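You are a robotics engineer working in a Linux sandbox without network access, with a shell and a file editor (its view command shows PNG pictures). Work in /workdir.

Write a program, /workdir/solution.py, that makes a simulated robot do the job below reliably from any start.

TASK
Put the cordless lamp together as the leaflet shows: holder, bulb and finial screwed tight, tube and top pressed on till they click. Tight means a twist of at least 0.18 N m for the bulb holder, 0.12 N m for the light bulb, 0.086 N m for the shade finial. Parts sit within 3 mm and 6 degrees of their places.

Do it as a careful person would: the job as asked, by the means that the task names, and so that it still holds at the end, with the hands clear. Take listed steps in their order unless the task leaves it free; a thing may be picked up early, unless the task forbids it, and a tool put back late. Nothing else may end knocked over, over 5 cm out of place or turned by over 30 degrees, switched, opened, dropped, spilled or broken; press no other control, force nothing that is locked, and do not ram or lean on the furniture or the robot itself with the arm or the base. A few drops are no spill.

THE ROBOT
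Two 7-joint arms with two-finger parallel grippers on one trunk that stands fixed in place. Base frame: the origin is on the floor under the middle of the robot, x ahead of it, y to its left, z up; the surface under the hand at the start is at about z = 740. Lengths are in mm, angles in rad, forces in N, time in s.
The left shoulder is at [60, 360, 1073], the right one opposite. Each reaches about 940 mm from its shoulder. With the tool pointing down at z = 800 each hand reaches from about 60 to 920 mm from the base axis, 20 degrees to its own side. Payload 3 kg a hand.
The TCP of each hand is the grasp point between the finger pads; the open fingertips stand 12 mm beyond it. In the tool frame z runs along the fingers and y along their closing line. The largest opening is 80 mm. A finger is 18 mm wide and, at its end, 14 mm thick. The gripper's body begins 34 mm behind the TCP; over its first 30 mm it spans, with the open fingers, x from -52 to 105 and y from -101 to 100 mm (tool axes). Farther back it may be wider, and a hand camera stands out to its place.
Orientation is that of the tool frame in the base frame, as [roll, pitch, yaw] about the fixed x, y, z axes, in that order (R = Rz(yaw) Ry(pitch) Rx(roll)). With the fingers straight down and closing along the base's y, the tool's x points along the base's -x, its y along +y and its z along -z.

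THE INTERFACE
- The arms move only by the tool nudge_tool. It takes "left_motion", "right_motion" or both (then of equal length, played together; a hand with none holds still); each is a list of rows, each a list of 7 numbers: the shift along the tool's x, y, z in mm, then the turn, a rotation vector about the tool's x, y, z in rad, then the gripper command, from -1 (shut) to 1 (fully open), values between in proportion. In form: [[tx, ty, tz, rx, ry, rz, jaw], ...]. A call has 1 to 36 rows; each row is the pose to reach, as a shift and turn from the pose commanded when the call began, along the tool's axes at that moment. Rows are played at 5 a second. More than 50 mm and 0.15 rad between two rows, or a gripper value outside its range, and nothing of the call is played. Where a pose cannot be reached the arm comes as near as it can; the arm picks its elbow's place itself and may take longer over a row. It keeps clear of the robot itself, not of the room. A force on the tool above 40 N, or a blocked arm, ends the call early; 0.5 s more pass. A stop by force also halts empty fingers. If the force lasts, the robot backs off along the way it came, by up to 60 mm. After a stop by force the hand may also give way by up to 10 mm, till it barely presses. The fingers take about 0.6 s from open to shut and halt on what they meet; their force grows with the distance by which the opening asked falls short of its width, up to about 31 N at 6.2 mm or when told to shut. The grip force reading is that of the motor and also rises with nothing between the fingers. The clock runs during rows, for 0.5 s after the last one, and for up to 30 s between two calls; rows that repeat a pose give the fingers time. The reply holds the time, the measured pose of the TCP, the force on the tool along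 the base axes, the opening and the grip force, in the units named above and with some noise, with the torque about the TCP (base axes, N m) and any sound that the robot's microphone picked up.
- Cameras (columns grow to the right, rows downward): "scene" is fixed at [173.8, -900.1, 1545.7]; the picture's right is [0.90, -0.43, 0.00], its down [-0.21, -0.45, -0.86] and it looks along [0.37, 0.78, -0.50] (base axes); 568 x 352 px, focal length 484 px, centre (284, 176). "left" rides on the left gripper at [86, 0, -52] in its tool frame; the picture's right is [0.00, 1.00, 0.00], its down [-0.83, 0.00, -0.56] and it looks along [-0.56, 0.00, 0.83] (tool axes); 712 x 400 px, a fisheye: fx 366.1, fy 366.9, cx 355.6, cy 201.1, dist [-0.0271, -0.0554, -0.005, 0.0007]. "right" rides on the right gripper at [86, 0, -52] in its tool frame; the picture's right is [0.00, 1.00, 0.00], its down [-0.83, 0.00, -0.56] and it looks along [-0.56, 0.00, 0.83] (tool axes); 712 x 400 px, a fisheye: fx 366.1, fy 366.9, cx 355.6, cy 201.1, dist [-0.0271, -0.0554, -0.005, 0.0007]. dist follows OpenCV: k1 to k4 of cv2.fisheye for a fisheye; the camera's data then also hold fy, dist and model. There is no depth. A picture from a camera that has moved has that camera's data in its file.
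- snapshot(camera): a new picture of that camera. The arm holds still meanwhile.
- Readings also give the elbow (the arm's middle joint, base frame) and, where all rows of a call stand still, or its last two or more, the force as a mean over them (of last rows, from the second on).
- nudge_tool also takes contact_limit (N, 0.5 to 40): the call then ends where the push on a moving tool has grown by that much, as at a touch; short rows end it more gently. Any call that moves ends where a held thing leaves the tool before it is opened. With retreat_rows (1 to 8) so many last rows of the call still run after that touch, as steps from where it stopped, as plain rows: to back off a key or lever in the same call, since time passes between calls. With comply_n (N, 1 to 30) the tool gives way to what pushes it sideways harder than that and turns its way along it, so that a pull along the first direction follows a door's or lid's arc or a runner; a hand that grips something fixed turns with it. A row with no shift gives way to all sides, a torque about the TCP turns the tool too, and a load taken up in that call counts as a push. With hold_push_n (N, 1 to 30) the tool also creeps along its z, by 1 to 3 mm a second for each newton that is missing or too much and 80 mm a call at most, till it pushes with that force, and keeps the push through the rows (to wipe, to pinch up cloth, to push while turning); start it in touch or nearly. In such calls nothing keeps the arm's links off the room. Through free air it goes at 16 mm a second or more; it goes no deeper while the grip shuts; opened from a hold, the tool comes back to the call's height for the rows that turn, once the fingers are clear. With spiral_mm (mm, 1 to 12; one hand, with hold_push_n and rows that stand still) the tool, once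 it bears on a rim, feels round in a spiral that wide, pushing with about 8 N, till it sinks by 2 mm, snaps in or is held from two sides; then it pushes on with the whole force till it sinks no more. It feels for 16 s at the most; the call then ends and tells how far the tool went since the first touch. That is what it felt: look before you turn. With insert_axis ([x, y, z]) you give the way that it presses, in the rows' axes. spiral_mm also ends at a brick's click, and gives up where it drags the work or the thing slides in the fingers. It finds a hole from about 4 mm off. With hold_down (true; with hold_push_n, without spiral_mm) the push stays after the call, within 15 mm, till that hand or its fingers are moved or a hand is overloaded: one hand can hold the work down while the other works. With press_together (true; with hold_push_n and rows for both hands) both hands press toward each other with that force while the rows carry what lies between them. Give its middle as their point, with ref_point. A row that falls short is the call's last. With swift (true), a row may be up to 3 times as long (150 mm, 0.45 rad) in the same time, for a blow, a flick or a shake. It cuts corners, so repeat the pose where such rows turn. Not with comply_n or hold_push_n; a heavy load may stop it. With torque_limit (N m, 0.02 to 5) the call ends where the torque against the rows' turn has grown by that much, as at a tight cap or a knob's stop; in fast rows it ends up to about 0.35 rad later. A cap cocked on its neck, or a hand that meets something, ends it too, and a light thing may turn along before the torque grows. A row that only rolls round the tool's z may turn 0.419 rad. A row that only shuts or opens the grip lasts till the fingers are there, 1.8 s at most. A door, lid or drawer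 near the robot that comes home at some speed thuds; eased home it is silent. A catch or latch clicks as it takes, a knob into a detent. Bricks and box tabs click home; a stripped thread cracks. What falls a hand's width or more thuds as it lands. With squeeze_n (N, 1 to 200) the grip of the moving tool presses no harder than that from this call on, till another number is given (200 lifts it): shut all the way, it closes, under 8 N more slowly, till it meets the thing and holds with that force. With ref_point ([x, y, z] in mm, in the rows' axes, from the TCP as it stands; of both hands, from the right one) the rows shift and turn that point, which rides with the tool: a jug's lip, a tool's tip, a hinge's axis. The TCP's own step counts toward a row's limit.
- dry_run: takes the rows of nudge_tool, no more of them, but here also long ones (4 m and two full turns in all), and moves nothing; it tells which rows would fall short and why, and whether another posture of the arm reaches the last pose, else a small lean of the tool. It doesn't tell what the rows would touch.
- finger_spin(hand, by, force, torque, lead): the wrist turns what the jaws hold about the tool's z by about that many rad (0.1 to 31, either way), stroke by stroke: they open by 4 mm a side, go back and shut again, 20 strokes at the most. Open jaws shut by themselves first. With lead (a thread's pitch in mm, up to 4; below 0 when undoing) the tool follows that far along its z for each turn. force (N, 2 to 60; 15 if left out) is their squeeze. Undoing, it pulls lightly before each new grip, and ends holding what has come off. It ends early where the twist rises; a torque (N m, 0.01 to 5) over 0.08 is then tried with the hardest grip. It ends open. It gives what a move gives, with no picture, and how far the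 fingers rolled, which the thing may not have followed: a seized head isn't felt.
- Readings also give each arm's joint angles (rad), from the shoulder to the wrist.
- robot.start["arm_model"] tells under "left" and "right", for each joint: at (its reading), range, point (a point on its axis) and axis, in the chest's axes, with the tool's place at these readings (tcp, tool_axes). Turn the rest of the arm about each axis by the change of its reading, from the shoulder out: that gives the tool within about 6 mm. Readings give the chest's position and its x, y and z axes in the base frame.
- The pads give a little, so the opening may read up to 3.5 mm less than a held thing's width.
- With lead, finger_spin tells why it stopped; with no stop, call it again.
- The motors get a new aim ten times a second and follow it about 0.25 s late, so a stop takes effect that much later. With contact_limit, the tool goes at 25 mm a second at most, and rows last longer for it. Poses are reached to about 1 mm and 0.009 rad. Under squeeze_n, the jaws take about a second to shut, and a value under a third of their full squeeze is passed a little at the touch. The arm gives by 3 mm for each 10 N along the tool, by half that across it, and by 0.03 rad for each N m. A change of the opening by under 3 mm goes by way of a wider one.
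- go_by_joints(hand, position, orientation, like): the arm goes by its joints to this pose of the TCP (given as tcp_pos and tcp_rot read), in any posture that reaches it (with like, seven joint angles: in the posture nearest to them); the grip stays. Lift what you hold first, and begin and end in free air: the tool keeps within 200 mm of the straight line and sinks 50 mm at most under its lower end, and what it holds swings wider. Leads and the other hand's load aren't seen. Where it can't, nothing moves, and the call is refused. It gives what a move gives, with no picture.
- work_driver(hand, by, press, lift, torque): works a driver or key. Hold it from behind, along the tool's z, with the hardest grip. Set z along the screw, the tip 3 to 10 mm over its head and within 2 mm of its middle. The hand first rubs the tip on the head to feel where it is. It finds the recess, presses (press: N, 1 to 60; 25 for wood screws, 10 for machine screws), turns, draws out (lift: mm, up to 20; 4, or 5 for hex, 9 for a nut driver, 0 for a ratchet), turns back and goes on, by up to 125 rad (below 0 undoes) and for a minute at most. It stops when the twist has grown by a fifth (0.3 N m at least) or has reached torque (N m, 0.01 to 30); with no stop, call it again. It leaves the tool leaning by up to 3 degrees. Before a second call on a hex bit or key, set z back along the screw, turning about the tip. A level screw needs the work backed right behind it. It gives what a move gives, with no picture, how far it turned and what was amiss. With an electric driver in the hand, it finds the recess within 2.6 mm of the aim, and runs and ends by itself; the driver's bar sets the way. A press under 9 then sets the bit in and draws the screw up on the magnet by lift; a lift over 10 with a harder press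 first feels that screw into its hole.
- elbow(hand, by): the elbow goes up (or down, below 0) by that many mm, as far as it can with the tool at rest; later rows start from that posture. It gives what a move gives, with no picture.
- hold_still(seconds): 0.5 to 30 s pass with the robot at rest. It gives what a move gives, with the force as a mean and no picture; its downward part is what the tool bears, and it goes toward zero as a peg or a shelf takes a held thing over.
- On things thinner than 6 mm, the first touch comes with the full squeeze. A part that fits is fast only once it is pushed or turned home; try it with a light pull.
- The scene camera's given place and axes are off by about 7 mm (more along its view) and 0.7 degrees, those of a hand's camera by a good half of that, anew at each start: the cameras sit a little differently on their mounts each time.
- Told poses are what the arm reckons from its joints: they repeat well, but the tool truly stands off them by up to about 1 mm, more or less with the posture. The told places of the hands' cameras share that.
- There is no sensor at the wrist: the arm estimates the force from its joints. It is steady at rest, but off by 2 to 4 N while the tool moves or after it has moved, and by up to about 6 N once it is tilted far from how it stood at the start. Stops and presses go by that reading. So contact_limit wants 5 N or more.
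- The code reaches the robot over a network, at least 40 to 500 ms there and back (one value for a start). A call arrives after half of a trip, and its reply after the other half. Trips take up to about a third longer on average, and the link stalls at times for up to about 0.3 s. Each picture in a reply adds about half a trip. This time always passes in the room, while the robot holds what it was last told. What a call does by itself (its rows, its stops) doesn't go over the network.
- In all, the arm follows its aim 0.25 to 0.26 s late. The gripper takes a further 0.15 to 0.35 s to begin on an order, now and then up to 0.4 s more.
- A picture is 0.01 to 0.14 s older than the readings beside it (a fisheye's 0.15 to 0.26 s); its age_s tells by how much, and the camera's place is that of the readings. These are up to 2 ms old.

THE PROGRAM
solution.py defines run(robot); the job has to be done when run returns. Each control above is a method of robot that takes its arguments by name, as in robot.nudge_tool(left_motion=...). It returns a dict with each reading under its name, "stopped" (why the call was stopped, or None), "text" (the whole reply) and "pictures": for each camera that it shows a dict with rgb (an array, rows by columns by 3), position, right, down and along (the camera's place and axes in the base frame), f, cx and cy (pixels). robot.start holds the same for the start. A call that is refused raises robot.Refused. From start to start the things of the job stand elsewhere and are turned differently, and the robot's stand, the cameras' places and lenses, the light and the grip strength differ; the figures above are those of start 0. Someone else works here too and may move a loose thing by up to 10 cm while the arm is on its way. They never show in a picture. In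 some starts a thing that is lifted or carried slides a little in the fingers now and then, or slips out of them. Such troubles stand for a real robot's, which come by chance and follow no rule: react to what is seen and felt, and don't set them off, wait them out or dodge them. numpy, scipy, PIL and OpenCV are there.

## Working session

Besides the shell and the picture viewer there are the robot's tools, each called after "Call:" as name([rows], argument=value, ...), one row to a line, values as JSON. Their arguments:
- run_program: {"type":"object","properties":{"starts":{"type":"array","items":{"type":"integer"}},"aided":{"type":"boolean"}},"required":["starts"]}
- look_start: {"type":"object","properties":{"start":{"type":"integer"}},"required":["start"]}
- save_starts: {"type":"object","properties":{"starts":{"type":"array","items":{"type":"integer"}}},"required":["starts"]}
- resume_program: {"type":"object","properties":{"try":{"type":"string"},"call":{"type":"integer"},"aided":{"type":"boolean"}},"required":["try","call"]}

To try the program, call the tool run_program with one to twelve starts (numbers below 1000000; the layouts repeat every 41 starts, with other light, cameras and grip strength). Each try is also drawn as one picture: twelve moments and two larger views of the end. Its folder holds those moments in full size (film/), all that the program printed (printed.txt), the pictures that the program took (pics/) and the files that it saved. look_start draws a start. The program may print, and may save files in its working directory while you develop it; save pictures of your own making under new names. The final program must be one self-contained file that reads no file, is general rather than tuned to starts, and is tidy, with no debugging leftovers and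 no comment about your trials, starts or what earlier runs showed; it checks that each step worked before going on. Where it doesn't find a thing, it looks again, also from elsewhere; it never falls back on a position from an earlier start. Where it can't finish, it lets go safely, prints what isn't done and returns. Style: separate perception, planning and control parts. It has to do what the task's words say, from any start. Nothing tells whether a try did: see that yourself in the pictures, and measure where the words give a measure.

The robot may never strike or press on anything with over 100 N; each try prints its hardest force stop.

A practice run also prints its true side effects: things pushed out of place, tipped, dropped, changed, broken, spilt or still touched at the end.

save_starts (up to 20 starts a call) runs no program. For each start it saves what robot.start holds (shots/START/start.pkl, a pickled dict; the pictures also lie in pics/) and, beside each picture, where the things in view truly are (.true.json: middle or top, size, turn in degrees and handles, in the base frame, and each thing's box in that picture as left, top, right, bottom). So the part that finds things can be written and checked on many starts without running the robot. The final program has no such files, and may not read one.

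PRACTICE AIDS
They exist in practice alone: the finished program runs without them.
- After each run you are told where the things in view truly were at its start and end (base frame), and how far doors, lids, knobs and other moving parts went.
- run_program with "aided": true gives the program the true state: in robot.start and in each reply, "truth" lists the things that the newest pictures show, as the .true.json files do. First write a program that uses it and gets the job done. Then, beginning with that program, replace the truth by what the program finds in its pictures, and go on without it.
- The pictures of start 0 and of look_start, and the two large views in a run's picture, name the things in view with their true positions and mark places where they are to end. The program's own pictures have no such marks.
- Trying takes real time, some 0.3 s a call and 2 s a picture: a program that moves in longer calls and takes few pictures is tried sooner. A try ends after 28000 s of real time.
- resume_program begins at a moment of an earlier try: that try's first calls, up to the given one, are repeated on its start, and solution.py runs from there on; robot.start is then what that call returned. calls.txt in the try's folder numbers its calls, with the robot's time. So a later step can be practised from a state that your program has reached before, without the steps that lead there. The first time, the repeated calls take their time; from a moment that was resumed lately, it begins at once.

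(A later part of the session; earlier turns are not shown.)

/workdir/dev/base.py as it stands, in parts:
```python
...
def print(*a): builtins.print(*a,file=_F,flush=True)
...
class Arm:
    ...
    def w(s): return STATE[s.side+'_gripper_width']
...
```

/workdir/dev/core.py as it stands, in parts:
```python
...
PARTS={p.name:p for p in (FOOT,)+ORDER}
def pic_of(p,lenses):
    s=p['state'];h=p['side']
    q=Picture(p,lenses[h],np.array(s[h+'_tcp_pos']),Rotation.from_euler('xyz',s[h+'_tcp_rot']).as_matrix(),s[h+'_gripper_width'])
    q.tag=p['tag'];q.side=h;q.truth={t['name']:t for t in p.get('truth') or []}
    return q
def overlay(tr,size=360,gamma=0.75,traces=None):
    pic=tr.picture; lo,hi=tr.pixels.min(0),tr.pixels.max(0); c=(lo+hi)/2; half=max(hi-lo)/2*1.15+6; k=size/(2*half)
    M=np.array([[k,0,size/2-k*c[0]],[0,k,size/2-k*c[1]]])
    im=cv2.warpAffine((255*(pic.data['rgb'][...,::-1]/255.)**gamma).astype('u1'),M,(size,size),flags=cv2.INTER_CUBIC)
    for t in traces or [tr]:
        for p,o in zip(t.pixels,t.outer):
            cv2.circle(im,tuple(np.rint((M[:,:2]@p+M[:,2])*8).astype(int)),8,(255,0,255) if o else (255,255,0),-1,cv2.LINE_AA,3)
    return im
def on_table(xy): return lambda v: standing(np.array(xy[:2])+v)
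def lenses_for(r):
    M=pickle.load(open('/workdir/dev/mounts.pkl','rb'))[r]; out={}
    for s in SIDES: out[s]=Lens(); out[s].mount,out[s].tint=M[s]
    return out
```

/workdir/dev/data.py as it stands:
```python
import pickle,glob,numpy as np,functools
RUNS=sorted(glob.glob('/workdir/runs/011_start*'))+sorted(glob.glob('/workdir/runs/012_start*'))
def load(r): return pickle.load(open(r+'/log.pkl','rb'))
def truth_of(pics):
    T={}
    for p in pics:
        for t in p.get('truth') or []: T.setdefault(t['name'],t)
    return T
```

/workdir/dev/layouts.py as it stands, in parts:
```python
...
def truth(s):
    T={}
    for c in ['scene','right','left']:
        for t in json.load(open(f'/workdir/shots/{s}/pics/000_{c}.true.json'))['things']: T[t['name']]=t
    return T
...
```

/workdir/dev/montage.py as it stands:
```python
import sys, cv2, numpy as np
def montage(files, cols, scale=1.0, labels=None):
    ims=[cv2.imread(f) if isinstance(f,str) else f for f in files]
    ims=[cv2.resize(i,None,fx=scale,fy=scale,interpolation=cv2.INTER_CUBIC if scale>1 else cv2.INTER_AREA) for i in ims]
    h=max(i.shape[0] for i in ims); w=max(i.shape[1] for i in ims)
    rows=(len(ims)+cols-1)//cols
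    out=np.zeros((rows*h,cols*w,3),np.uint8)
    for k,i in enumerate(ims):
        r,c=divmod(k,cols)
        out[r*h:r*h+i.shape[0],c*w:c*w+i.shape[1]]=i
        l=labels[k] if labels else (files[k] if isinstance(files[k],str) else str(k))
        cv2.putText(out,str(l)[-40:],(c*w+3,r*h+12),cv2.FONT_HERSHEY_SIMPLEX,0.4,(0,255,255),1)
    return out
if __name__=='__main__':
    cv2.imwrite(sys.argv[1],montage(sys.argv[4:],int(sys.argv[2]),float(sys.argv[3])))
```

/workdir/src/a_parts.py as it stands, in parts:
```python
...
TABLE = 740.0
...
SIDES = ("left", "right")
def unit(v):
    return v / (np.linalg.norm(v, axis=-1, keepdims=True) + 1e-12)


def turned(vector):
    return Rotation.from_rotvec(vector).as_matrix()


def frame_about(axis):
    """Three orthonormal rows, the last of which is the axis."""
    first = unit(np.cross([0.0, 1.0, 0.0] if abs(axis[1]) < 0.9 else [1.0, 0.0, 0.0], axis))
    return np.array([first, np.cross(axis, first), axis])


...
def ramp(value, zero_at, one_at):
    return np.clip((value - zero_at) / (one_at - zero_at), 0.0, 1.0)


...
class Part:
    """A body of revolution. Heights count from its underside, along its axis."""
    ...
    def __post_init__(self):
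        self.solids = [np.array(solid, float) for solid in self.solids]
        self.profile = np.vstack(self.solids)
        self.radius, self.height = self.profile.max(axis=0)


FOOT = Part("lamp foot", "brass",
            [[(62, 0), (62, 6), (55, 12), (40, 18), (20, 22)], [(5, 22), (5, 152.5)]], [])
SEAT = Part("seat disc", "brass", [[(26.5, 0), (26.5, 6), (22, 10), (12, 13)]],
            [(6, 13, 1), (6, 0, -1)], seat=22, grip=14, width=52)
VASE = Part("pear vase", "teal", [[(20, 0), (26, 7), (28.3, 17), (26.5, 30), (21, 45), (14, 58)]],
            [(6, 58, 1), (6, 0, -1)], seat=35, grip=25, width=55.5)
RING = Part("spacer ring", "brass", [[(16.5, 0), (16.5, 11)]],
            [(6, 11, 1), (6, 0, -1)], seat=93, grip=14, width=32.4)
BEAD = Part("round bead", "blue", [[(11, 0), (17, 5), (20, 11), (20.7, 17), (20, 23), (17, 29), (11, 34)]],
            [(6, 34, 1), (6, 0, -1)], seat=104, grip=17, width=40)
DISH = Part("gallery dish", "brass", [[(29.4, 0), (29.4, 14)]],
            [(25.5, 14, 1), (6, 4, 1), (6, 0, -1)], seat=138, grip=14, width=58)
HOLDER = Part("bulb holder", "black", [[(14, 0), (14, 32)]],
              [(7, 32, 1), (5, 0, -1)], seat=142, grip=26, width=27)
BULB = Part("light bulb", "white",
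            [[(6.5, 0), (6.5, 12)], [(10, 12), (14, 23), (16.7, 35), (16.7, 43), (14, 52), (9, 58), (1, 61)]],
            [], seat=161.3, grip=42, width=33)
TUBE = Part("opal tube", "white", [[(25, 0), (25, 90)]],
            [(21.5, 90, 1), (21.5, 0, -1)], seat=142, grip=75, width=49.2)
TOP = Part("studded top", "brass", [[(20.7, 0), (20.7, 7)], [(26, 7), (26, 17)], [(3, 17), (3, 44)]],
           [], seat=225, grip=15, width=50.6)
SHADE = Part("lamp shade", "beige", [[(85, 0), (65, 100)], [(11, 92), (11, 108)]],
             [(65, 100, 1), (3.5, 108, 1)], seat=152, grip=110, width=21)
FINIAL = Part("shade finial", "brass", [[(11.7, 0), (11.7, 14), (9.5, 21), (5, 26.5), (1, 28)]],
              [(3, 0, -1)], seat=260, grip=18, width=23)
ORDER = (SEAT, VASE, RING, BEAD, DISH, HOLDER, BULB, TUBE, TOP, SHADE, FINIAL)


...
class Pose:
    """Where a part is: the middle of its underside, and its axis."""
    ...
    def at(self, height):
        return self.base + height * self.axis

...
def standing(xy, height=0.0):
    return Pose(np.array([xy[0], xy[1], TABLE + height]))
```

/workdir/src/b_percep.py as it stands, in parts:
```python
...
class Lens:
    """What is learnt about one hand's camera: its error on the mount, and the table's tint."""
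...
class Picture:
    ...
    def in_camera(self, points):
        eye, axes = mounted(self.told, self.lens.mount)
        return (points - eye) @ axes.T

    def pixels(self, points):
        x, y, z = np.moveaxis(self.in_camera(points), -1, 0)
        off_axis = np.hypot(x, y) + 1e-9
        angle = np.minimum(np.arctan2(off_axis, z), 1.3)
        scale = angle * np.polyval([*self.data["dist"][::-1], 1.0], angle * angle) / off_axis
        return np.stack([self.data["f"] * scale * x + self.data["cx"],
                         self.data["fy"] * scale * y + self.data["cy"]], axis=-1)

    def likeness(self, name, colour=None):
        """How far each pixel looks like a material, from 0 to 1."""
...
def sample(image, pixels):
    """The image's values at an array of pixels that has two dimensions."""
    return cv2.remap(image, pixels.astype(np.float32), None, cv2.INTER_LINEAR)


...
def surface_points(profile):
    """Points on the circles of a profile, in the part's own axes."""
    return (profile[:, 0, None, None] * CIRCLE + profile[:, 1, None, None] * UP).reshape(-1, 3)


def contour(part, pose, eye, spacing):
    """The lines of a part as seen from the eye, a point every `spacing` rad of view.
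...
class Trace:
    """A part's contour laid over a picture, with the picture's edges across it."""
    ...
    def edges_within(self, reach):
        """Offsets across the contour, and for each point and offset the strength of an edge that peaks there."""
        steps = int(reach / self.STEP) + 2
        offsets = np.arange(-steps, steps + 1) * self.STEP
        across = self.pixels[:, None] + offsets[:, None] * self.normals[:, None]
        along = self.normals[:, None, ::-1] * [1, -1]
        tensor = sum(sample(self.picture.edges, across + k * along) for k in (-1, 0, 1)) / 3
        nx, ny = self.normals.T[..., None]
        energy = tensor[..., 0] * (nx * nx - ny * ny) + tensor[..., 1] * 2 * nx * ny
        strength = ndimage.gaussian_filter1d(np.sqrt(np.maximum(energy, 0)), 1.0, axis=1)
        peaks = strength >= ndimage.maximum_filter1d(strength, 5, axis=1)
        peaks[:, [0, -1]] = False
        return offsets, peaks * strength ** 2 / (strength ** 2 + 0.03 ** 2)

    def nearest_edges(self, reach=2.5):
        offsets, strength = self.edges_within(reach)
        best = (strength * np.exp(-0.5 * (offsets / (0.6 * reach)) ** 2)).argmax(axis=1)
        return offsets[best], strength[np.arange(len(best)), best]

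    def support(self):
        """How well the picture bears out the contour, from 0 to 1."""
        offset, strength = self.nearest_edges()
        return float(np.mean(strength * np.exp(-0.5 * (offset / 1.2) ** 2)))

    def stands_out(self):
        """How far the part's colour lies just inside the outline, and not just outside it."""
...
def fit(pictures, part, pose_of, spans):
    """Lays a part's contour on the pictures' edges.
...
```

View /workdir/view/a.png

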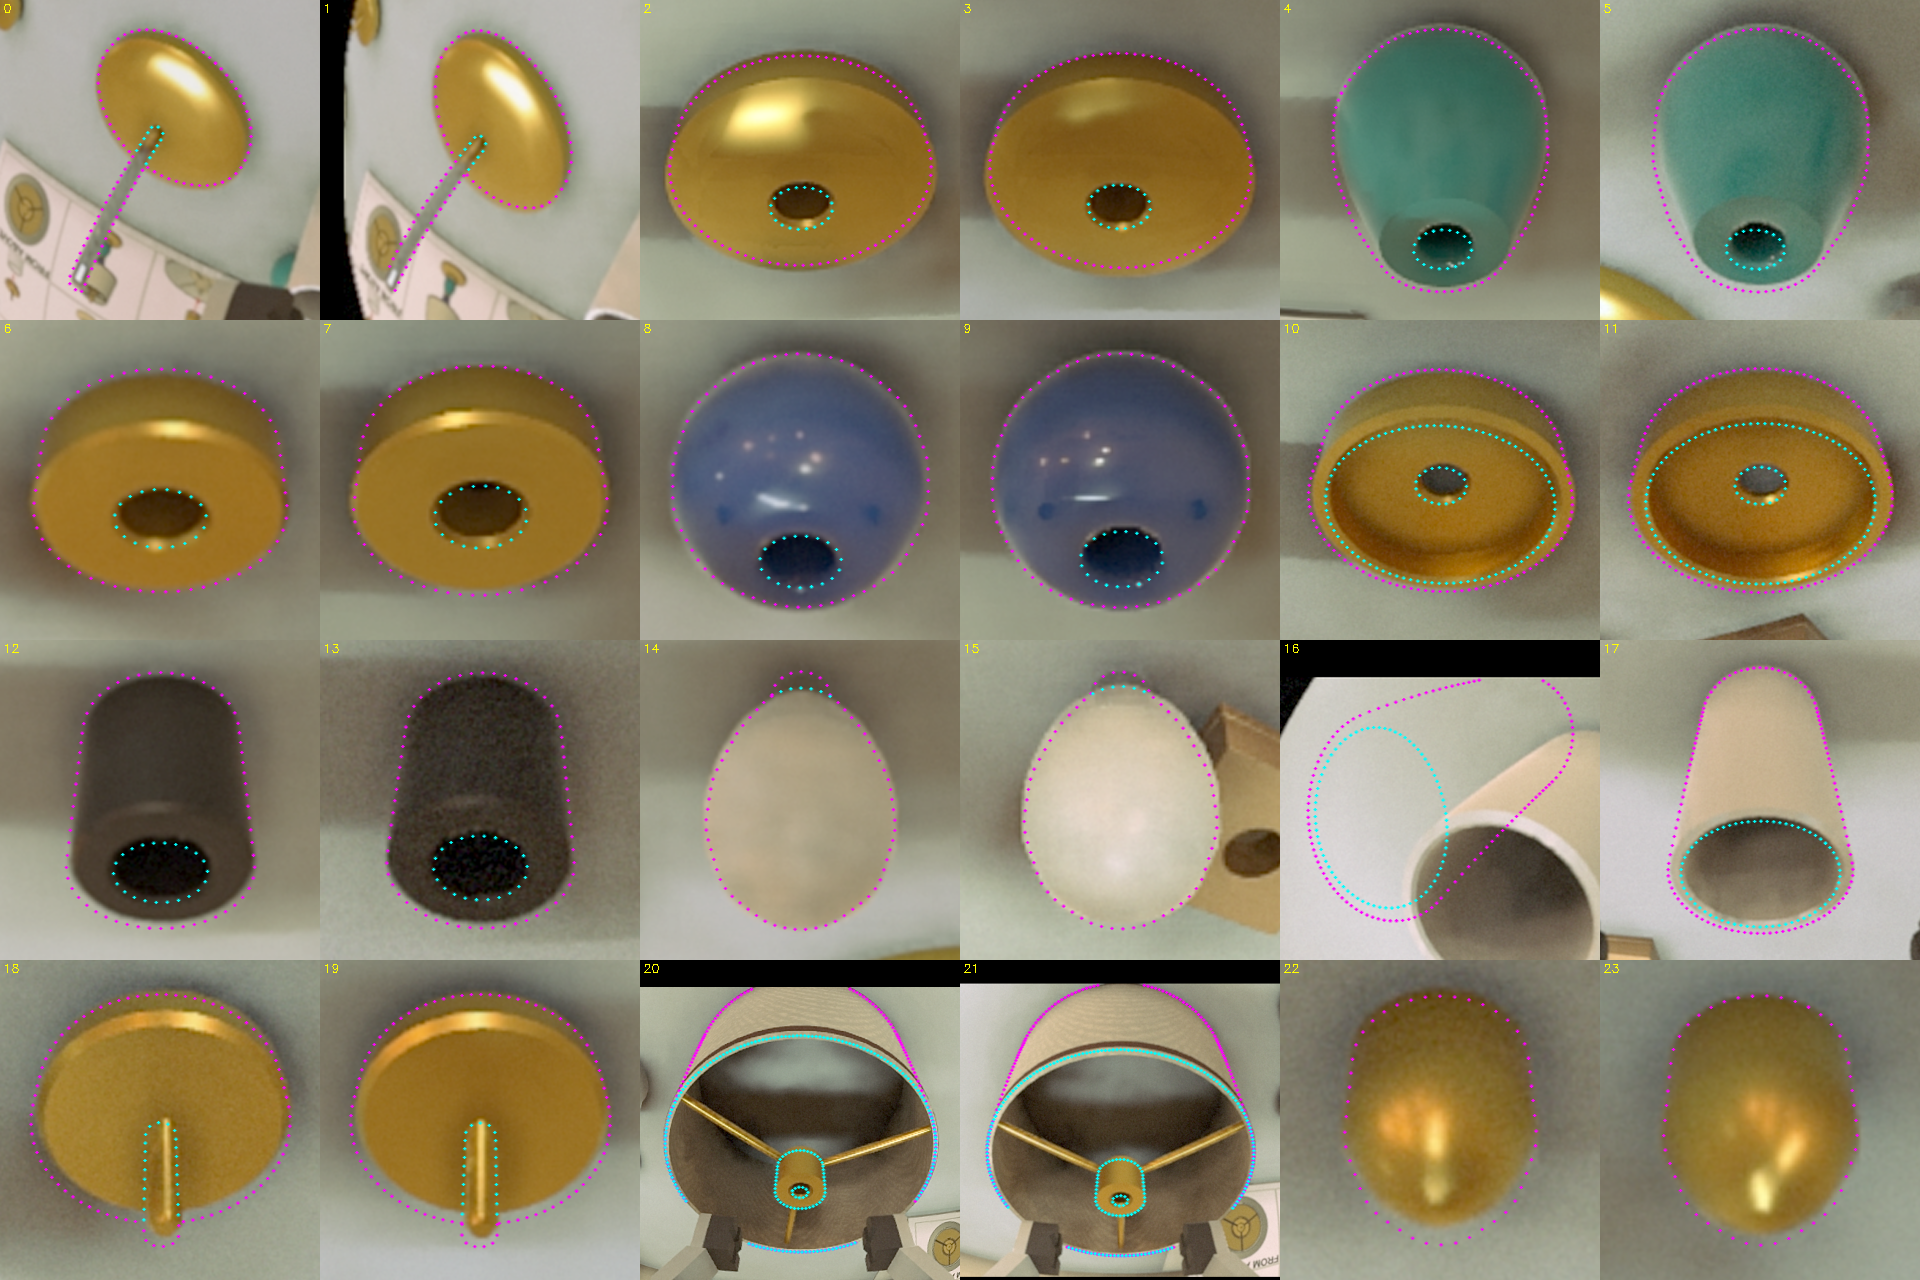

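```bash
cd /workdir/dev; cat > prof2.py <<'E'
from core import *
from scipy.spatial import cKDTree
import copy
M={
'lamp foot':(lambda a,b,c,d,e,f,g:([[(a,0),(a,b),(c,12),(40,18),(20,22)],[(d,22),(e,f)]],[]),[62,6,55,5,5,152.5,0]),
'seat disc':(lambda a,b,c,d,e:([[(a,0),(a,b),(c,10.5),(12,13)]],[(d,e,1),(d,0,-1)]),[27,6,22,5.8,13]),
'pear vase':(lambda a,b,c,d,e,f,g,h:([[(a,0),(b,7),(c,17),(d,30),(e,45),(f,h)]],[(g,h,1),(g,0,-1)]),[19,25,27,25,19.5,13.3,5.8,57.5]),
'spacer ring':(lambda a,b,c,d,e:([[(a,0),(a,b),(c,e)]],[(d,e,1),(d,0,-1)]),[16.5,9.5,15.5,5.8,11]),
'round bead':(lambda a,b,c,d,e,f:([[(a,0),(b,5),(c,11),(d,17),(c,23),(b,29),(a,34)]],[(e,f,1),(e,0,-1)]),[10,16,19,19.7,5.8,33.5]),
'gallery dish':(lambda a,b,c,d,e,f:([[(a,0),(b,c)]],[(d,c,1),(e,f,1),(e,0,-1)]),[28,28.7,14,25.5,5.8,4]),
'bulb holder':(lambda a,b,c,d,e:([[(a,0),(a,b),(c,e)]],[(d,e,1),(5,0,-1)]),[13.7,30,12.5,7,31.5]),
'light bulb':(lambda a,b,c,d,e,f,g,h:([[(a,0),(a,12)],[(b,12),(c,22),(d,33),(e,43),(f,52),(g,58),(1,h)]],[]),[6.5,9,14,17,17,14,9,61]),
'opal tube':(lambda a,b,c,d:([[(a,0),(b,c)]],[(d,c,1),(d,0,-1)]),[24.5,24.7,89.5,22]),
'studded top':(lambda a,b,c,d,e,f,g:([[(20.7,0),(20.7,7)],[(a,b),(a,c),(d,e)],[(f,e),(f,g)]],[]),[25.5,7,14,24,16.5,2.8,43]),
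'lamp shade':(lambda a,b,c,d,e,f,g,h:([[(a,0),(b,c)],[(d,e),(d,f)]],[(g,c,1),(h,f,1)]),[85,65.5,100,11,92,108,63,3.5]),
'shade finial':(lambda a,b,c,d,e:([[(a,0),(b,13),(c,20),(d,25),(1,e)]],[(3,0,-1)]),[11.3,11.8,9.5,5.5,27]),
}
views={n:[] for n in M}
rng=np.random.default_rng(0)
for r in RUNS:
    lenses=lenses_for(r); L=load(r); T=truth_of([p for p in L if p['tag']=='survey'])
    for p in L:
        q=None
        for n in M:
            near=p['tag'] in(n+' over',n+' high',n+' at') or (n=='lamp foot' and p['tag'].endswith('carried'))
            if not(near or (p['tag']=='survey' and rng.random()<0.25)): continue
            q=q or pic_of(p,lenses)
            t=q.truth.get(n,T[n] if not near or n=='lamp foot' else None)
            if t is None or t['tilt']>0: continue
            tr=Trace(q,PARTS[n],standing(t['centre']))
            if tr.share>(0.5 if near else 0.9) and (near or np.linalg.norm(q.eye-t['centre'])<480) and tr.support()>0.15: views[n].append((q,standing(t['centre']),near))
for n,(f,x) in M.items():
    x=np.array(x,float); x0=x.copy(); mk=lambda x: Part(n,PARTS[n].colour,*f(*x))
    for it in range(3):
        part=mk(x); obs=[]
        for q,pose,near in views[n]:
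            r=fit([q],part,on_table(pose.base),[1.5,1.5]); 
            if r is None: continue
            tr=r[1][0]; o,s=tr.nearest_edges(4 if it<2 else 2.5); k=s>0.4
            if k.sum()>8: obs.append((q,Pose(pose.base+0.6*np.r_[np.clip(r[0],-1.5,1.5),0]),(tr.pixels+o[:,None]*tr.normals)[k],near))
        def res(x):
            part=mk(x); out=[(x-x0)*1.5]
            for q,pose,E,near in obs:
                P,Tn,_=contour(part,pose,q.eye,0.003); px=q.pixels(P); t=unit(q.pixels(P+0.2*Tn)-px); j=cKDTree(px).query(E)[1]
                d=E-px[j]; out.append(d[:,0]*t[j,1]-d[:,1]*t[j,0])
            return np.concatenate(out)
        for k in range(2):
            r0=res(x); J=np.column_stack([(res(x+0.15*e)-r0)/0.15 for e in np.eye(len(x))]); J=np.clip(J,-6,6); w=1/(1+(r0/1.2)**2)
            x=x-np.linalg.solve(J.T@(w[:,None]*J),J.T@(w*r0))
    part=mk(x); S={True:[],False:[]}; D={True:[],False:[]}
    for q,pose,near in views[n]:
        r=fit([q],part,on_table(pose.base),[5,5])
        if r: S[near].append(r[1][0].support()); fw=unit((pose.base-q.eye)[:2]); D[near].append(r[0]@fw)
    print(n,x.round(1),'n',len(S[True]),len(S[False]),'support %.2f %.2f'%(np.mean(S[True]),np.mean(S[False])),'fwd bias %.2f %.2f sd %.2f %.2f'%(np.median(D[True]),np.median(D[False]),np.std(D[True]),np.std(D[False])),flush=True)
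E
time python3 prof2.py
```

```text
lamp foot [ 60.8  10.6  55.    4.9   4.2 151.1   0. ] n 132 14 support 0.70 0.86 fwd bias 0.15 -0.30 sd 0.65 0.75
seat disc [26.9  8.4 24.1  6.2 12.9] n 21 8 support 0.82 0.77 fwd bias -0.08 -0.48 sd 0.42 0.47
pear vase [19.1 25.1 27.2 24.5 18.8 13.6  5.2 56.9] n 29 11 support 0.69 0.65 fwd bias -0.42 0.08 sd 1.13 0.88
spacer ring [16.4 10.  15.5  6.1 10.9] n 23 12 support 0.78 0.79 fwd bias 0.48 0.13 sd 0.89 0.87
round bead [11.4 15.9 18.9 19.8  5.2 32.8] n 20 7 support 0.79 0.84 fwd bias 0.06 0.19 sd 0.80 1.22
gallery dish [28.3 29.8 12.8 25.6  5.8  3.6] n 22 11 support 0.72 0.61 fwd bias -0.41 -0.85 sd 0.52 2.22
bulb holder [13.4 30.  13.6  7.  30.8] n 22 16 support 0.91 0.83 fwd bias 0.01 -0.05 sd 0.50 0.57
light bulb [ 6.1  9.7 14.7 17.3 17.3 14.4  9.  61. ] n 35 14 support 0.80 0.82 fwd bias -0.11 -0.45 sd 0.49 0.87
opal tube [24.9 25.  89.3 21.1] n 16 13 support 0.81 0.85 fwd bias 0.26 -0.08 sd 0.41 0.77
studded top [25.6  6.2 13.3 23.5 16.5  2.7 42. ] n 26 15 support 0.76 0.78 fwd bias -0.25 -0.05 sd 0.64 1.25
lamp shade [ 85.   65.8  99.5  11.1  89.8 107.6  62.8   3.8] n 30 9 support 0.75 0.74 fwd bias -0.04 -0.66 sd 0.57 0.70
shade finial [11.4 11.5  8.8  4.5 27.6] n 13 13 support 0.90 0.80 fwd bias -0.14 -0.28 sd 0.45 0.75
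real	0m56.833s
user	0m53.701s
sys	0m3.608s
```

```bash
cd /workdir; python3 - <<'E'
s=open('src/a_parts.py').read()
a=s.index('FOOT = Part'); b=s.index('ORDER =')
s=s[:a]+'''FOOT = Part("lamp foot", "brass",
            [[(61, 0), (61, 9), (55, 13), (40, 18), (20, 22)], [(4.8, 22), (4.4, 151.5)]], [])
SEAT = Part("seat disc", "brass", [[(26.9, 0), (26.9, 8.4), (24, 10.5), (12, 13)]],
            [(6.1, 13, 1), (6.1, 0, -1)], seat=22, grip=14, width=52)
VASE = Part("pear vase", "teal", [[(19, 0), (25, 7), (27.2, 17), (24.6, 30), (19, 45), (13.6, 57)]],
            [(5.4, 57, 1), (5.4, 0, -1)], seat=35, grip=25, width=55.5)
RING = Part("spacer ring", "brass", [[(16.4, 0), (16.4, 10), (15.5, 11)]],
            [(6.1, 11, 1), (6.1, 0, -1)], seat=93, grip=14, width=32.4)
BEAD = Part("round bead", "blue", [[(11, 0), (16, 5), (19, 11), (19.8, 17), (19, 23), (16, 29), (11, 34)]],
            [(5.3, 33, 1), (5.3, 1, -1)], seat=104, grip=17, width=40)
DISH = Part("gallery dish", "brass", [[(28.3, 0), (29.6, 13)]],
            [(25.6, 13, 1), (5.8, 3.6, 1), (5.8, 0, -1)], seat=138, grip=14, width=58)
HOLDER = Part("bulb holder", "black", [[(13.5, 0), (13.5, 31)]],
              [(7, 31, 1), (5, 0, -1)], seat=142, grip=26, width=27)
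BULB = Part("light bulb", "white",
            [[(6.2, 0), (6.2, 12)], [(9.7, 12), (14.7, 22), (17.3, 33), (17.3, 43), (14.4, 52), (9, 58), (1, 61)]],
            [], seat=161.3, grip=42, width=33)
TUBE = Part("opal tube", "white", [[(25, 0), (25, 89.5)]],
            [(21.2, 89.5, 1), (21.2, 0, -1)], seat=142, grip=75, width=49.2)
TOP = Part("studded top", "brass",
           [[(20.7, 0), (20.7, 6.5)], [(25.6, 6.5), (25.6, 13.3), (23.5, 16.5)], [(2.7, 16.5), (2.7, 42.5)]],
           [], seat=225, grip=15, width=50.6)
SHADE = Part("lamp shade", "beige", [[(85, 0), (65.8, 99.5)], [(11.1, 90), (11.1, 107.7)]],
             [(62.8, 99.5, 1), (3.8, 107.7, 1)], seat=152, grip=110, width=21)
FINIAL = Part("shade finial", "brass", [[(11.4, 0), (11.5, 13), (8.8, 20), (4.5, 25), (1, 27.6)]],
              [(3, 0, -1)], seat=260, grip=18, width=23)
'''+s[b:]
open('src/a_parts.py','w').write(s)
s=open('src/b_percep.py').read()
s=s.replace('''        return offsets, peaks * strength ** 2 / (strength ** 2 + 0.03 ** 2)
''','''        alike = self.picture.likeness(self.part.colour, sample(self.picture.colour, across))
        leaves_part = ramp(ndimage.convolve1d(alike, [-1, 0, 0, 0, 0, 0, 0, 0, 1], axis=1, mode="nearest"), 0.0, 0.5)
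        fitting = np.where(self.outer[:, None], 0.55 + 0.45 * leaves_part, 0.7)
        return offsets, peaks * fitting * strength ** 2 / (strength ** 2 + 0.03 ** 2)
''')
open('src/b_percep.py','w').write(s)
E
cd dev; python3 - <<'E'
from core import *
print(ndimage.convolve1d(np.array([1,1,1,1,1,0,0,0,0,0.]),[-1,0,0,0,0,0,0,0,1],mode='nearest'))
E
python3 prof.py >/dev/null; cat > t3.py <<'E'
from core import *
rng=np.random.default_rng(0)
S={n:[] for n in PARTS}; bad=[];lab=[]
for r in RUNS:
    lenses=lenses_for(r); L=load(r); T=truth_of([p for p in L if p['tag']=='survey'])
    for p in L:
        if p['tag']!='survey': continue
        q=pic_of(p,lenses)
        for n,part in PARTS.items():
            t=q.truth.get(n,T[n]); c=np.array(t['centre'][:2]); d=np.linalg.norm(q.eye-t['centre'])
            if d>560 or Trace(q,part,standing(c)).share<0.9: continue
            e=rng.normal(size=2)*4; res=fit([q],part,on_table(c+e),[12,12])
            if res is None: continue
            tr=res[1][0]; err=np.linalg.norm(res[0]+e); S[n].append((err,tr.support(),tr.stands_out()))
            if err>3 and len(bad)<42 and rng.random()<0.6: bad.append(overlay(tr,260)); lab.append('%s %.1f %.2f %.2f'%(n,err,tr.support(),tr.stands_out()))
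for n,a in S.items():
    a=np.array(a); print('%-14s'%n,len(a),'err',np.percentile(a[:,0],[50,90,98]),'sup',np.percentile(a[:,1],[2,10,50]),'out',np.percentile(a[:,2],[2,10,50]))
cv2.imwrite('/workdir/view/a.png',montage(bad,7,1,lab))
E
python3 t3.py
```

```text
[0. 1. 1. 1. 1. 1. 1. 1. 1. 0.]
lamp foot      63 err [1.2  2.21 3.75] sup [0.63 0.69 0.75] out [0.54 0.59 0.66]
seat disc      77 err [0.81 1.68 2.77] sup [0.57 0.65 0.71] out [0.91 0.95 1.  ]
pear vase      68 err [1.19 2.38 3.19] sup [0.5  0.54 0.59] out [0.63 0.8  0.97]
spacer ring    82 err [0.7  1.84 3.02] sup [0.61 0.64 0.72] out [0.85 1.   1.  ]
round bead     72 err [0.75 1.49 2.53] sup [0.66 0.71 0.77] out [0.94 0.99 1.  ]
gallery dish   81 err [0.87 3.07 5.41] sup [0.4  0.42 0.49] out [0.61 0.69 1.  ]
bulb holder    90 err [0.74 1.62 2.12] sup [0.58 0.63 0.75] out [0.63 0.9  1.  ]
light bulb     89 err [0.84 1.78 2.35] sup [0.54 0.61 0.74] out [0.48 0.58 0.78]
opal tube      73 err [0.74 1.79 2.56] sup [0.49 0.57 0.68] out [0.29 0.45 0.7 ]
studded top    76 err [0.96 1.74 2.3 ] sup [0.5  0.65 0.74] out [0.73 0.9  1.  ]
lamp shade     46 err [1.41 2.92 4.7 ] sup [0.5  0.58 0.61] out [0.65 0.71 0.87]
shade finial   79 err [0.81 1.82 2.46] sup [0.5  0.69 0.79] out [0.64 0.86 0.96]
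```

```bash
cd /workdir/dev; cat > t4.py <<'E'
from core import *
n=sys.argv[1]; part=PARTS[n]; ims=[];lab=[]
for r in RUNS[::3]:
    lenses=lenses_for(r); L=load(r); T=truth_of([p for p in L if p['tag']=='survey'])
    for p in L:
        if p['tag']!='survey' and p['tag']!=n+' over': continue
        q=pic_of(p,lenses); t=q.truth.get(n,T[n]); c=np.array(t['centre'][:2]); d=np.linalg.norm(q.eye-t['centre'])
        tr=Trace(q,part,standing(c))
        if d<500 and tr.share>0.9: ims.append(overlay(tr,260)); lab.append('%.0f %.2f'%(d,tr.support()))
cv2.imwrite('/workdir/view/a.png',montage(ims[:21],7,1,lab))
E
python3 t4.py "gallery dish"
```

```text
(no output)
```

View /workdir/view/a.png

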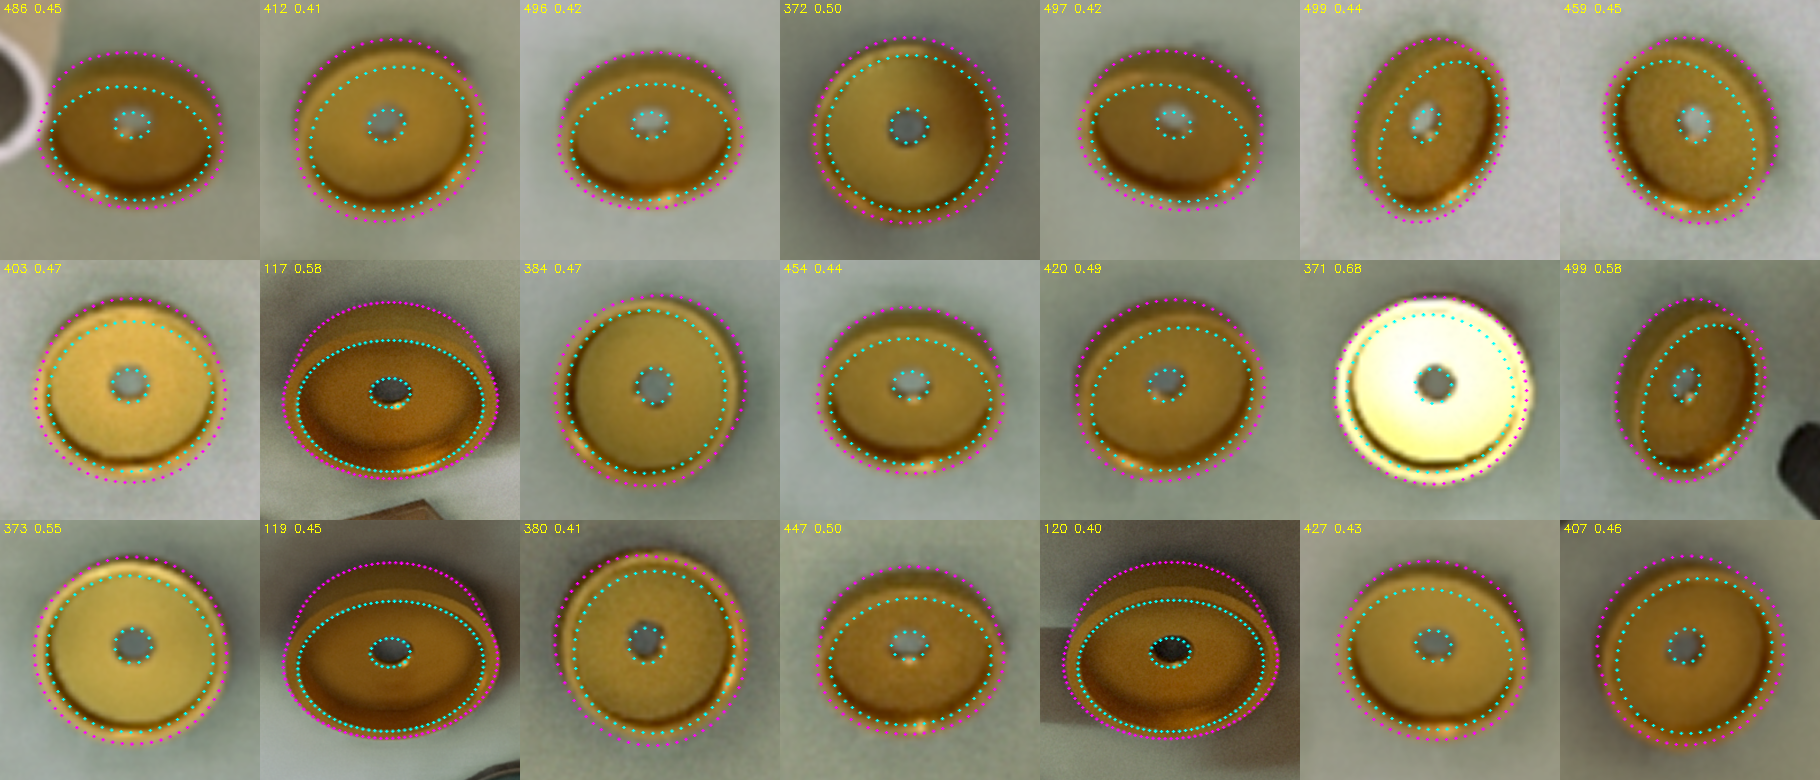

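```bash
cd /workdir; python3 - <<'E'
s=open('src/a_parts.py').read()
s=s.replace('''[[(28.3, 0), (29.6, 13)]],
            [(25.6, 13, 1), (5.8, 3.6, 1), (5.8, 0, -1)]''','''[[(28.6, 0), (28.9, 13.3)]],
            [(5.8, 3.6, 1), (5.8, 0, -1)]''')
s=s.replace('''        self.radius, self.height = self.profile.max(axis=0)
''','''        self.radius, self.height = self.profile.max(axis=0)
        levels = np.arange(0.25, self.height, 0.5)
        radii = np.max([np.interp(levels, solid[:, 1], solid[:, 0], 0, 0) for solid in self.solids], axis=0)
        self.middle = float(np.average(levels, weights=radii ** 2))

    def rest_height(self, lean):
        """Height of its middle over the table when its axis leans by that much."""
        radius, height = self.profile.T
        return float(np.max(radius * abs(np.sin(lean)) + (self.middle - height) * np.cos(lean)))

    def resting_leans(self):
        """The leans at which it can come to rest, upright first."""
        leans = np.radians(np.arange(0, 181, 2))
        heights = np.array([self.rest_height(lean) for lean in leans])
        return leans[heights <= ndimage.minimum_filter1d(heights, 21, mode="mirror")]
''')
s+='''

def resting(part, xy, heading, lean):
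    """The pose of a part that rests on the table with its middle over xy."""
    axis = np.array([np.sin(lean) * np.cos(heading), np.sin(lean) * np.sin(heading), np.cos(lean)])
    return Pose(np.array([xy[0], xy[1], TABLE + part.rest_height(lean)]) - part.middle * axis, axis)
'''
open('src/a_parts.py','w').write(s)
E
cat > src/c_find.py <<'E'


# ---- finding parts on the table ------------------------------------------------------

CELL = 4.0
CORNER = np.array([200.0, -760.0])
GRID = np.stack(np.meshgrid(CORNER[0] + CELL * np.arange(230), CORNER[1] + CELL * np.arange(410), indexing="ij"), -1)


def grid_at(height):
    return np.dstack([GRID, np.full(GRID.shape[:2], TABLE + height)])


def likely_places(part, pictures, height, count):
    """The places where most pictures show a patch of the part's colour and size at that height."""
    votes, views = 0.0, 0.3
    for picture in pictures:
        pixels = picture.pixels(grid_at(height))
        seen = sample(picture.usable, pixels)
        votes, views = votes + seen * picture.likeness(part.colour, sample(picture.colour, pixels)), views + seen
    size = 0.7 * part.radius / CELL
    response = ndimage.gaussian_filter(votes / views, size) - ndimage.gaussian_filter(votes / views, 1.6 * size)
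    peaks = (response == ndimage.maximum_filter(response, 5)) & (response > 0.04)
    return GRID[peaks][np.argsort(-response[peaks])[:count]]


def quality(trace):
    return trace.support() * (0.5 + 0.5 * trace.stands_out())


def best_views(part, pose, pictures, count):
    """The nearest pictures that have most of the part in their frame."""
    def framed(picture):
        return sample(picture.usable, picture.pixels(pose.base + surface_points(part.profile)[::7] @ frame_about(pose.axis))[None]).mean() > 0.7
    return sorted(filter(framed, pictures), key=lambda picture: np.linalg.norm(picture.eye - pose.base))[:count]


def shifted(pose):
    return lambda step: Pose(pose.base + [step[0], step[1], 0.0], pose.axis)


@dataclass
class Find:
    part: Part
    pose: Pose
    score: float
    traces: list

    @property
    def xy(self):
        return self.pose.at(self.part.middle)[:2]


def try_place(part, pose, pictures, span, views=4):
    """Fits the part near a pose in each picture by itself, and scores how well they agree."""
    fits = [fit([picture], part, shifted(pose), [span, span]) for picture in best_views(part, pose, pictures, views)]
    fits = [(quality(traces[0]), step, traces[0]) for step, traces in filter(None, fits)]
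    fits.sort(key=lambda entry: -entry[0])
    if not fits:
        return Find(part, pose, 0.0, [])
    scores, steps, traces = zip(*fits[:max(2, len(fits) - 1)])
    step = np.average(steps, axis=0, weights=np.array(scores) ** 4 + 1e-9)
    agree = ramp(np.linalg.norm(steps - step, axis=1), 16.0, 8.0)
    return Find(part, shifted(pose)(step), float(np.mean(scores * agree)), list(traces))


def find_standing(parts, pictures, taken=()):
    """Shares out the things seen among the parts, the best match first."""
    finds = []
    for part in parts:
        for xy in likely_places(part, pictures, part.middle, 7 if part.colour in ("brass", "white") else 3):
            finds.append(try_place(part, standing(xy), pictures, 12 + part.radius / 8))
    chosen = {}
    for find in sorted(finds, key=lambda find: -find.score):
        others = [*taken, *((other.part, other.xy) for other in chosen.values())]
        if find.part not in chosen and find.score > SURE and apart(find, others):
            chosen[find.part] = find
    return chosen


SURE = 0.33


def apart(find, others):
    return all(np.linalg.norm(find.xy - xy) > 0.6 * (find.part.radius + part.radius) for part, xy in others)


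def note_sightings(find, landmark):
    """Keeps the bearings of a standing part for the calibration of the cameras."""
    for trace in find.traces:
        if trace.share > 0.7 and trace.support() > 0.45:
            height = trace.points[:, 2].mean() - TABLE
            bearing = unit(trace.picture.in_camera(np.r_[trace.pose.base[:2], TABLE + height]))
            trace.picture.lens.sightings.append((landmark, trace.pose.base[:2], height, trace.picture.told, bearing))


def calibrate(lenses):
    """Finds the cameras' errors on their mounts from things that were seen from several places."""
    starts = {landmark: xy for lens in lenses for landmark, xy, *_ in lens.sightings}
    number = {landmark: i for i, landmark in enumerate(starts)}
    spread = np.array([3.5, 3.5, 3.5, 0.005, 0.005, 0.005])
    tables = []
    for lens in lenses:
        rows = [(number[landmark], height, *told, bearing) for landmark, _, height, told, bearing in lens.sightings]
        tables.append([np.array(column) for column in zip(*rows)])

    def misfit(values):
        mounts, places = values[:6 * len(lenses)].reshape(-1, 6), values[6 * len(lenses):].reshape(-1, 2)
        errors = [mounts.ravel()]
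        for mount, table in zip(mounts * spread, tables):
            if table:
                index, height, position, axes, bearing = table
                seen = np.einsum("nij,nj->ni", axes, np.column_stack([places[index], TABLE + height]) - position)
                seen = (seen - mount[:3]) @ turned(mount[3:]).T
                distance = np.linalg.norm(seen, axis=1, keepdims=True)
                errors.append(((seen - distance * bearing) / np.hypot(0.5, 0.0015 * distance)).ravel())
        return np.concatenate(errors)

    first = np.concatenate([lens.mount / spread for lens in lenses] + list(starts.values()))
    values = optimize.least_squares(misfit, first, loss="soft_l1", f_scale=1.5).x
    for lens, mount in zip(lenses, values[:6 * len(lenses)].reshape(-1, 6)):
        lens.mount = mount * spread
    return dict(zip(starts, values[6 * len(lenses):].reshape(-1, 2)))
E
cd dev; cat > t5.py <<'E'
from core import *
import time
print({p.name:(round(p.middle,1),np.degrees(p.resting_leans())) for p in ORDER})
E1=[];E2=[]
for r in RUNS[10:]+RUNS[:10]:
    L=load(r); lenses={s:Lens() for s in SIDES}; S=[p for p in L if p['tag']=='survey']; T=truth_of(S)
    t0=time.time(); P=[pic_of(p,lenses) for p in S]
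    F=find_standing((FOOT,)+ORDER,P); t1=time.time()
    for f in F.values(): note_sightings(try_place(f.part,f.pose,P,10,8),f.part)
    X=calibrate(list(lenses.values())); t2=time.time()
    err={p.name:np.linalg.norm(X.get(p,F[p].xy)-T[p.name]['centre'][:2]) if p in F else -1 for p in (FOOT,)+ORDER}
    print(r[-8:],'%.1f %.1f'%(t1-t0,t2-t1),'score',np.array([F[p].score if p in F else 0 for p in (FOOT,)+ORDER]),'maxerr %.1f'%max(err.values()),{n:round(e) for n,e in err.items() if e>4 or e<0})
    for p in L:
        if p['tag'].endswith(' over'):
            n=p['tag'][:-5]; q=pic_of(p,lenses)
            if n in q.truth:
                res=fit([q],PARTS[n],on_table(q.truth[n]['centre']),[5,5])
                if res: fw=-q.tool_axes[:2,0]; E1.append((res[0]@fw,res[0]@[-fw[1],fw[0]],quality(res[1][0]),list(PARTS).index(n)))
E1=np.array(E1)
for i,n in enumerate(PARTS):
    a=E1[E1[:,3]==i]
    if len(a): print('%-14s'%n,len(a),'mean',a[:,:2].mean(0),'sd',a[:,:2].std(0),'max',abs(a[:,:2]).max(0),'q',np.percentile(a[:,2],[0,50]))
E
python3 t5.py
```

```text
{'seat disc': (5.8, array([  0., 180.])), 'pear vase': (24.7, array([  0., 110., 180.])), 'spacer ring': (5.5, array([  0.,  90., 180.])), 'round bead': (17.0, array([  0.,  82.,  98., 180.])), 'gallery dish': (6.8, array([  0.,  88., 180.])), 'bulb holder': (15.5, array([  0.,  90., 180.])), 'light bulb': (34.6, array([ 0., 78.])), 'opal tube': (44.8, array([  0.,  90., 180.])), 'studded top': (9.3, array([  0., 128.])), 'lamp shade': (45.7, array([  0., 102., 180.])), 'shade finial': (10.6, array([ 0., 90.]))}
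_start10 2.1 0.4 score [0.63 0.84 0.71 0.81 0.89 0.69 0.84 0.72 0.66 0.76 0.62 0.8 ] maxerr 1.2 {}
_start11 2.0 0.4 score [0.67 0.85 0.57 0.78 0.79 0.58 0.66 0.76 0.57 0.76 0.57 0.82] maxerr 2.1 {}
_start12 2.0 0.3 score [0.6  0.82 0.67 0.79 0.86 0.65 0.78 0.   0.55 0.76 0.58 0.83] maxerr 4.0 {'light bulb': -1, 'lamp shade': 4}
_start14 2.1 0.4 score [0.64 0.54 0.47 0.69 0.74 0.58 0.7  0.67 0.62 0.77 0.55 0.91] maxerr 418.5 {'seat disc': 366, 'studded top': 418}
_start15 2.0 0.4 score [0.73 0.81 0.5  0.71 0.68 0.38 0.66 0.83 0.63 0.81 0.51 0.83] maxerr 454.3 {'seat disc': 454, 'gallery dish': 451}
_start16 1.9 0.4 score [0.64 0.79 0.63 0.81 0.85 0.65 0.77 0.78 0.61 0.69 0.58 0.75] maxerr 3.0 {}
_start17 2.0 0.4 score [0.51 0.85 0.7  0.83 0.89 0.69 0.84 0.82 0.53 0.86 0.   0.74] maxerr 2.3 {'lamp shade': -1}
_start18 2.1 0.5 score [0.72 0.72 0.5  0.73 0.79 0.   0.78 0.73 0.67 0.84 0.58 0.85] maxerr 85.6 {'seat disc': 86, 'gallery dish': -1}
_start19 2.6 0.6 score [0.64 0.76 0.61 0.7  0.77 0.65 0.8  0.64 0.61 0.86 0.51 0.82] maxerr 2.9 {}
_start41 2.6 0.5 score [0.67 0.77 0.48 0.74 0.83 0.62 0.79 0.72 0.64 0.68 0.58 0.72] maxerr 1.5 {}
_start42 2.4 0.5 score [0.56 0.74 0.61 0.71 0.64 0.33 0.81 0.63 0.45 0.74 0.44 0.74] maxerr 780.4 {'seat disc': 283, 'gallery dish': 780, 'studded top': 422, 'lamp shade': 4}
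_start43 2.6 0.5 score [0.66 0.65 0.47 0.67 0.75 0.   0.73 0.79 0.61 0.76 0.61 0.74] maxerr 398.0 {'seat disc': 134, 'gallery dish': -1, 'studded top': 398}
1_start0 2.1 0.3 score [0.43 0.52 0.39 0.51 0.56 0.54 0.52 0.   0.48 0.74 0.4  0.78] maxerr 742.7 {'seat disc': 171, 'pear vase': 743, 'gallery dish': 453, 'light bulb': -1}
1_start1 1.9 0.3 score [0.69 0.79 0.74 0.79 0.79 0.69 0.86 0.62 0.42 0.69 0.   0.83] maxerr 1.0 {'lamp shade': -1}
1_start2 1.9 0.3 score [0.66 0.86 0.81 0.78 0.84 0.71 0.85 0.71 0.58 0.73 0.   0.85] maxerr 1.9 {'lamp shade': -1}
1_start3 1.9 0.3 score [0.56 0.71 0.67 0.58 0.7  0.   0.78 0.57 0.69 0.79 0.58 0.72] maxerr 630.5 {'seat disc': 202, 'gallery dish': -1, 'studded top': 631}
1_start4 1.9 0.3 score [0.53 0.83 0.62 0.77 0.63 0.73 0.74 0.   0.52 0.73 0.   0.71] maxerr 2.1 {'light bulb': -1, 'lamp shade': -1}
1_start5 1.9 0.3 score [0.72 0.74 0.63 0.72 0.8  0.   0.33 0.72 0.64 0.73 0.59 0.85] maxerr 285.5 {'seat disc': 283, 'gallery dish': -1, 'studded top': 285}
1_start6 1.9 0.3 score [0.58 0.65 0.59 0.77 0.69 0.35 0.71 0.66 0.51 0.84 0.56 0.83] maxerr 520.4 {'seat disc': 318, 'gallery dish': 520}
1_start7 1.9 0.3 score [0.55 0.66 0.63 0.78 0.66 0.6  0.81 0.69 0.   0.81 0.63 0.68] maxerr 1.6 {'opal tube': -1}
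1_start8 2.0 0.3 score [0.64 0.8  0.6  0.71 0.79 0.61 0.74 0.73 0.66 0.85 0.   0.8 ] maxerr 1.8 {'lamp shade': -1}
1_start9 2.0 0.3 score [0.65 0.76 0.58 0.67 0.8  0.53 0.72 0.62 0.43 0.76 0.   0.72] maxerr 1.2 {'lamp shade': -1}
seat disc      13 mean [0.98 0.66] sd [1.35 0.76] max [3.85 1.71] q [0.33 0.68]
pear vase      15 mean [0.13 0.4 ] sd [1.63 0.7 ] max [4.4  1.82] q [0.29 0.41]
spacer ring    13 mean [0.74 0.74] sd [2.3  1.05] max [7.52 3.58] q [0.49 0.71]
round bead     12 mean [0.24 0.84] sd [0.91 0.92] max [1.82 3.35] q [0.39 0.49]
gallery dish   12 mean [0.57 0.74] sd [1.04 1.46] max [2.33 4.34] q [0.39 0.53]
bulb holder    12 mean [0.33 0.46] sd [1.22 0.79] max [2.89 2.03] q [0.56 0.75]
light bulb     17 mean [0.65 0.52] sd [1.28 0.89] max [3.24 1.61] q [0.33 0.44]
opal tube      11 mean [-0.07  0.34] sd [1.58 1.37] max [3.6  3.19] q [0.03 0.43]
studded top    17 mean [0.79 0.77] sd [0.83 1.32] max [2.58 4.72] q [0.17 0.67]
lamp shade     16 mean [0.31 0.85] sd [1.08 1.04] max [2.43 3.36] q [0.35 0.5 ]
shade finial   9 mean [ 1.09 -0.33] sd [0.77 0.93] max [2.33 1.42] q [0.59 0.87]
```

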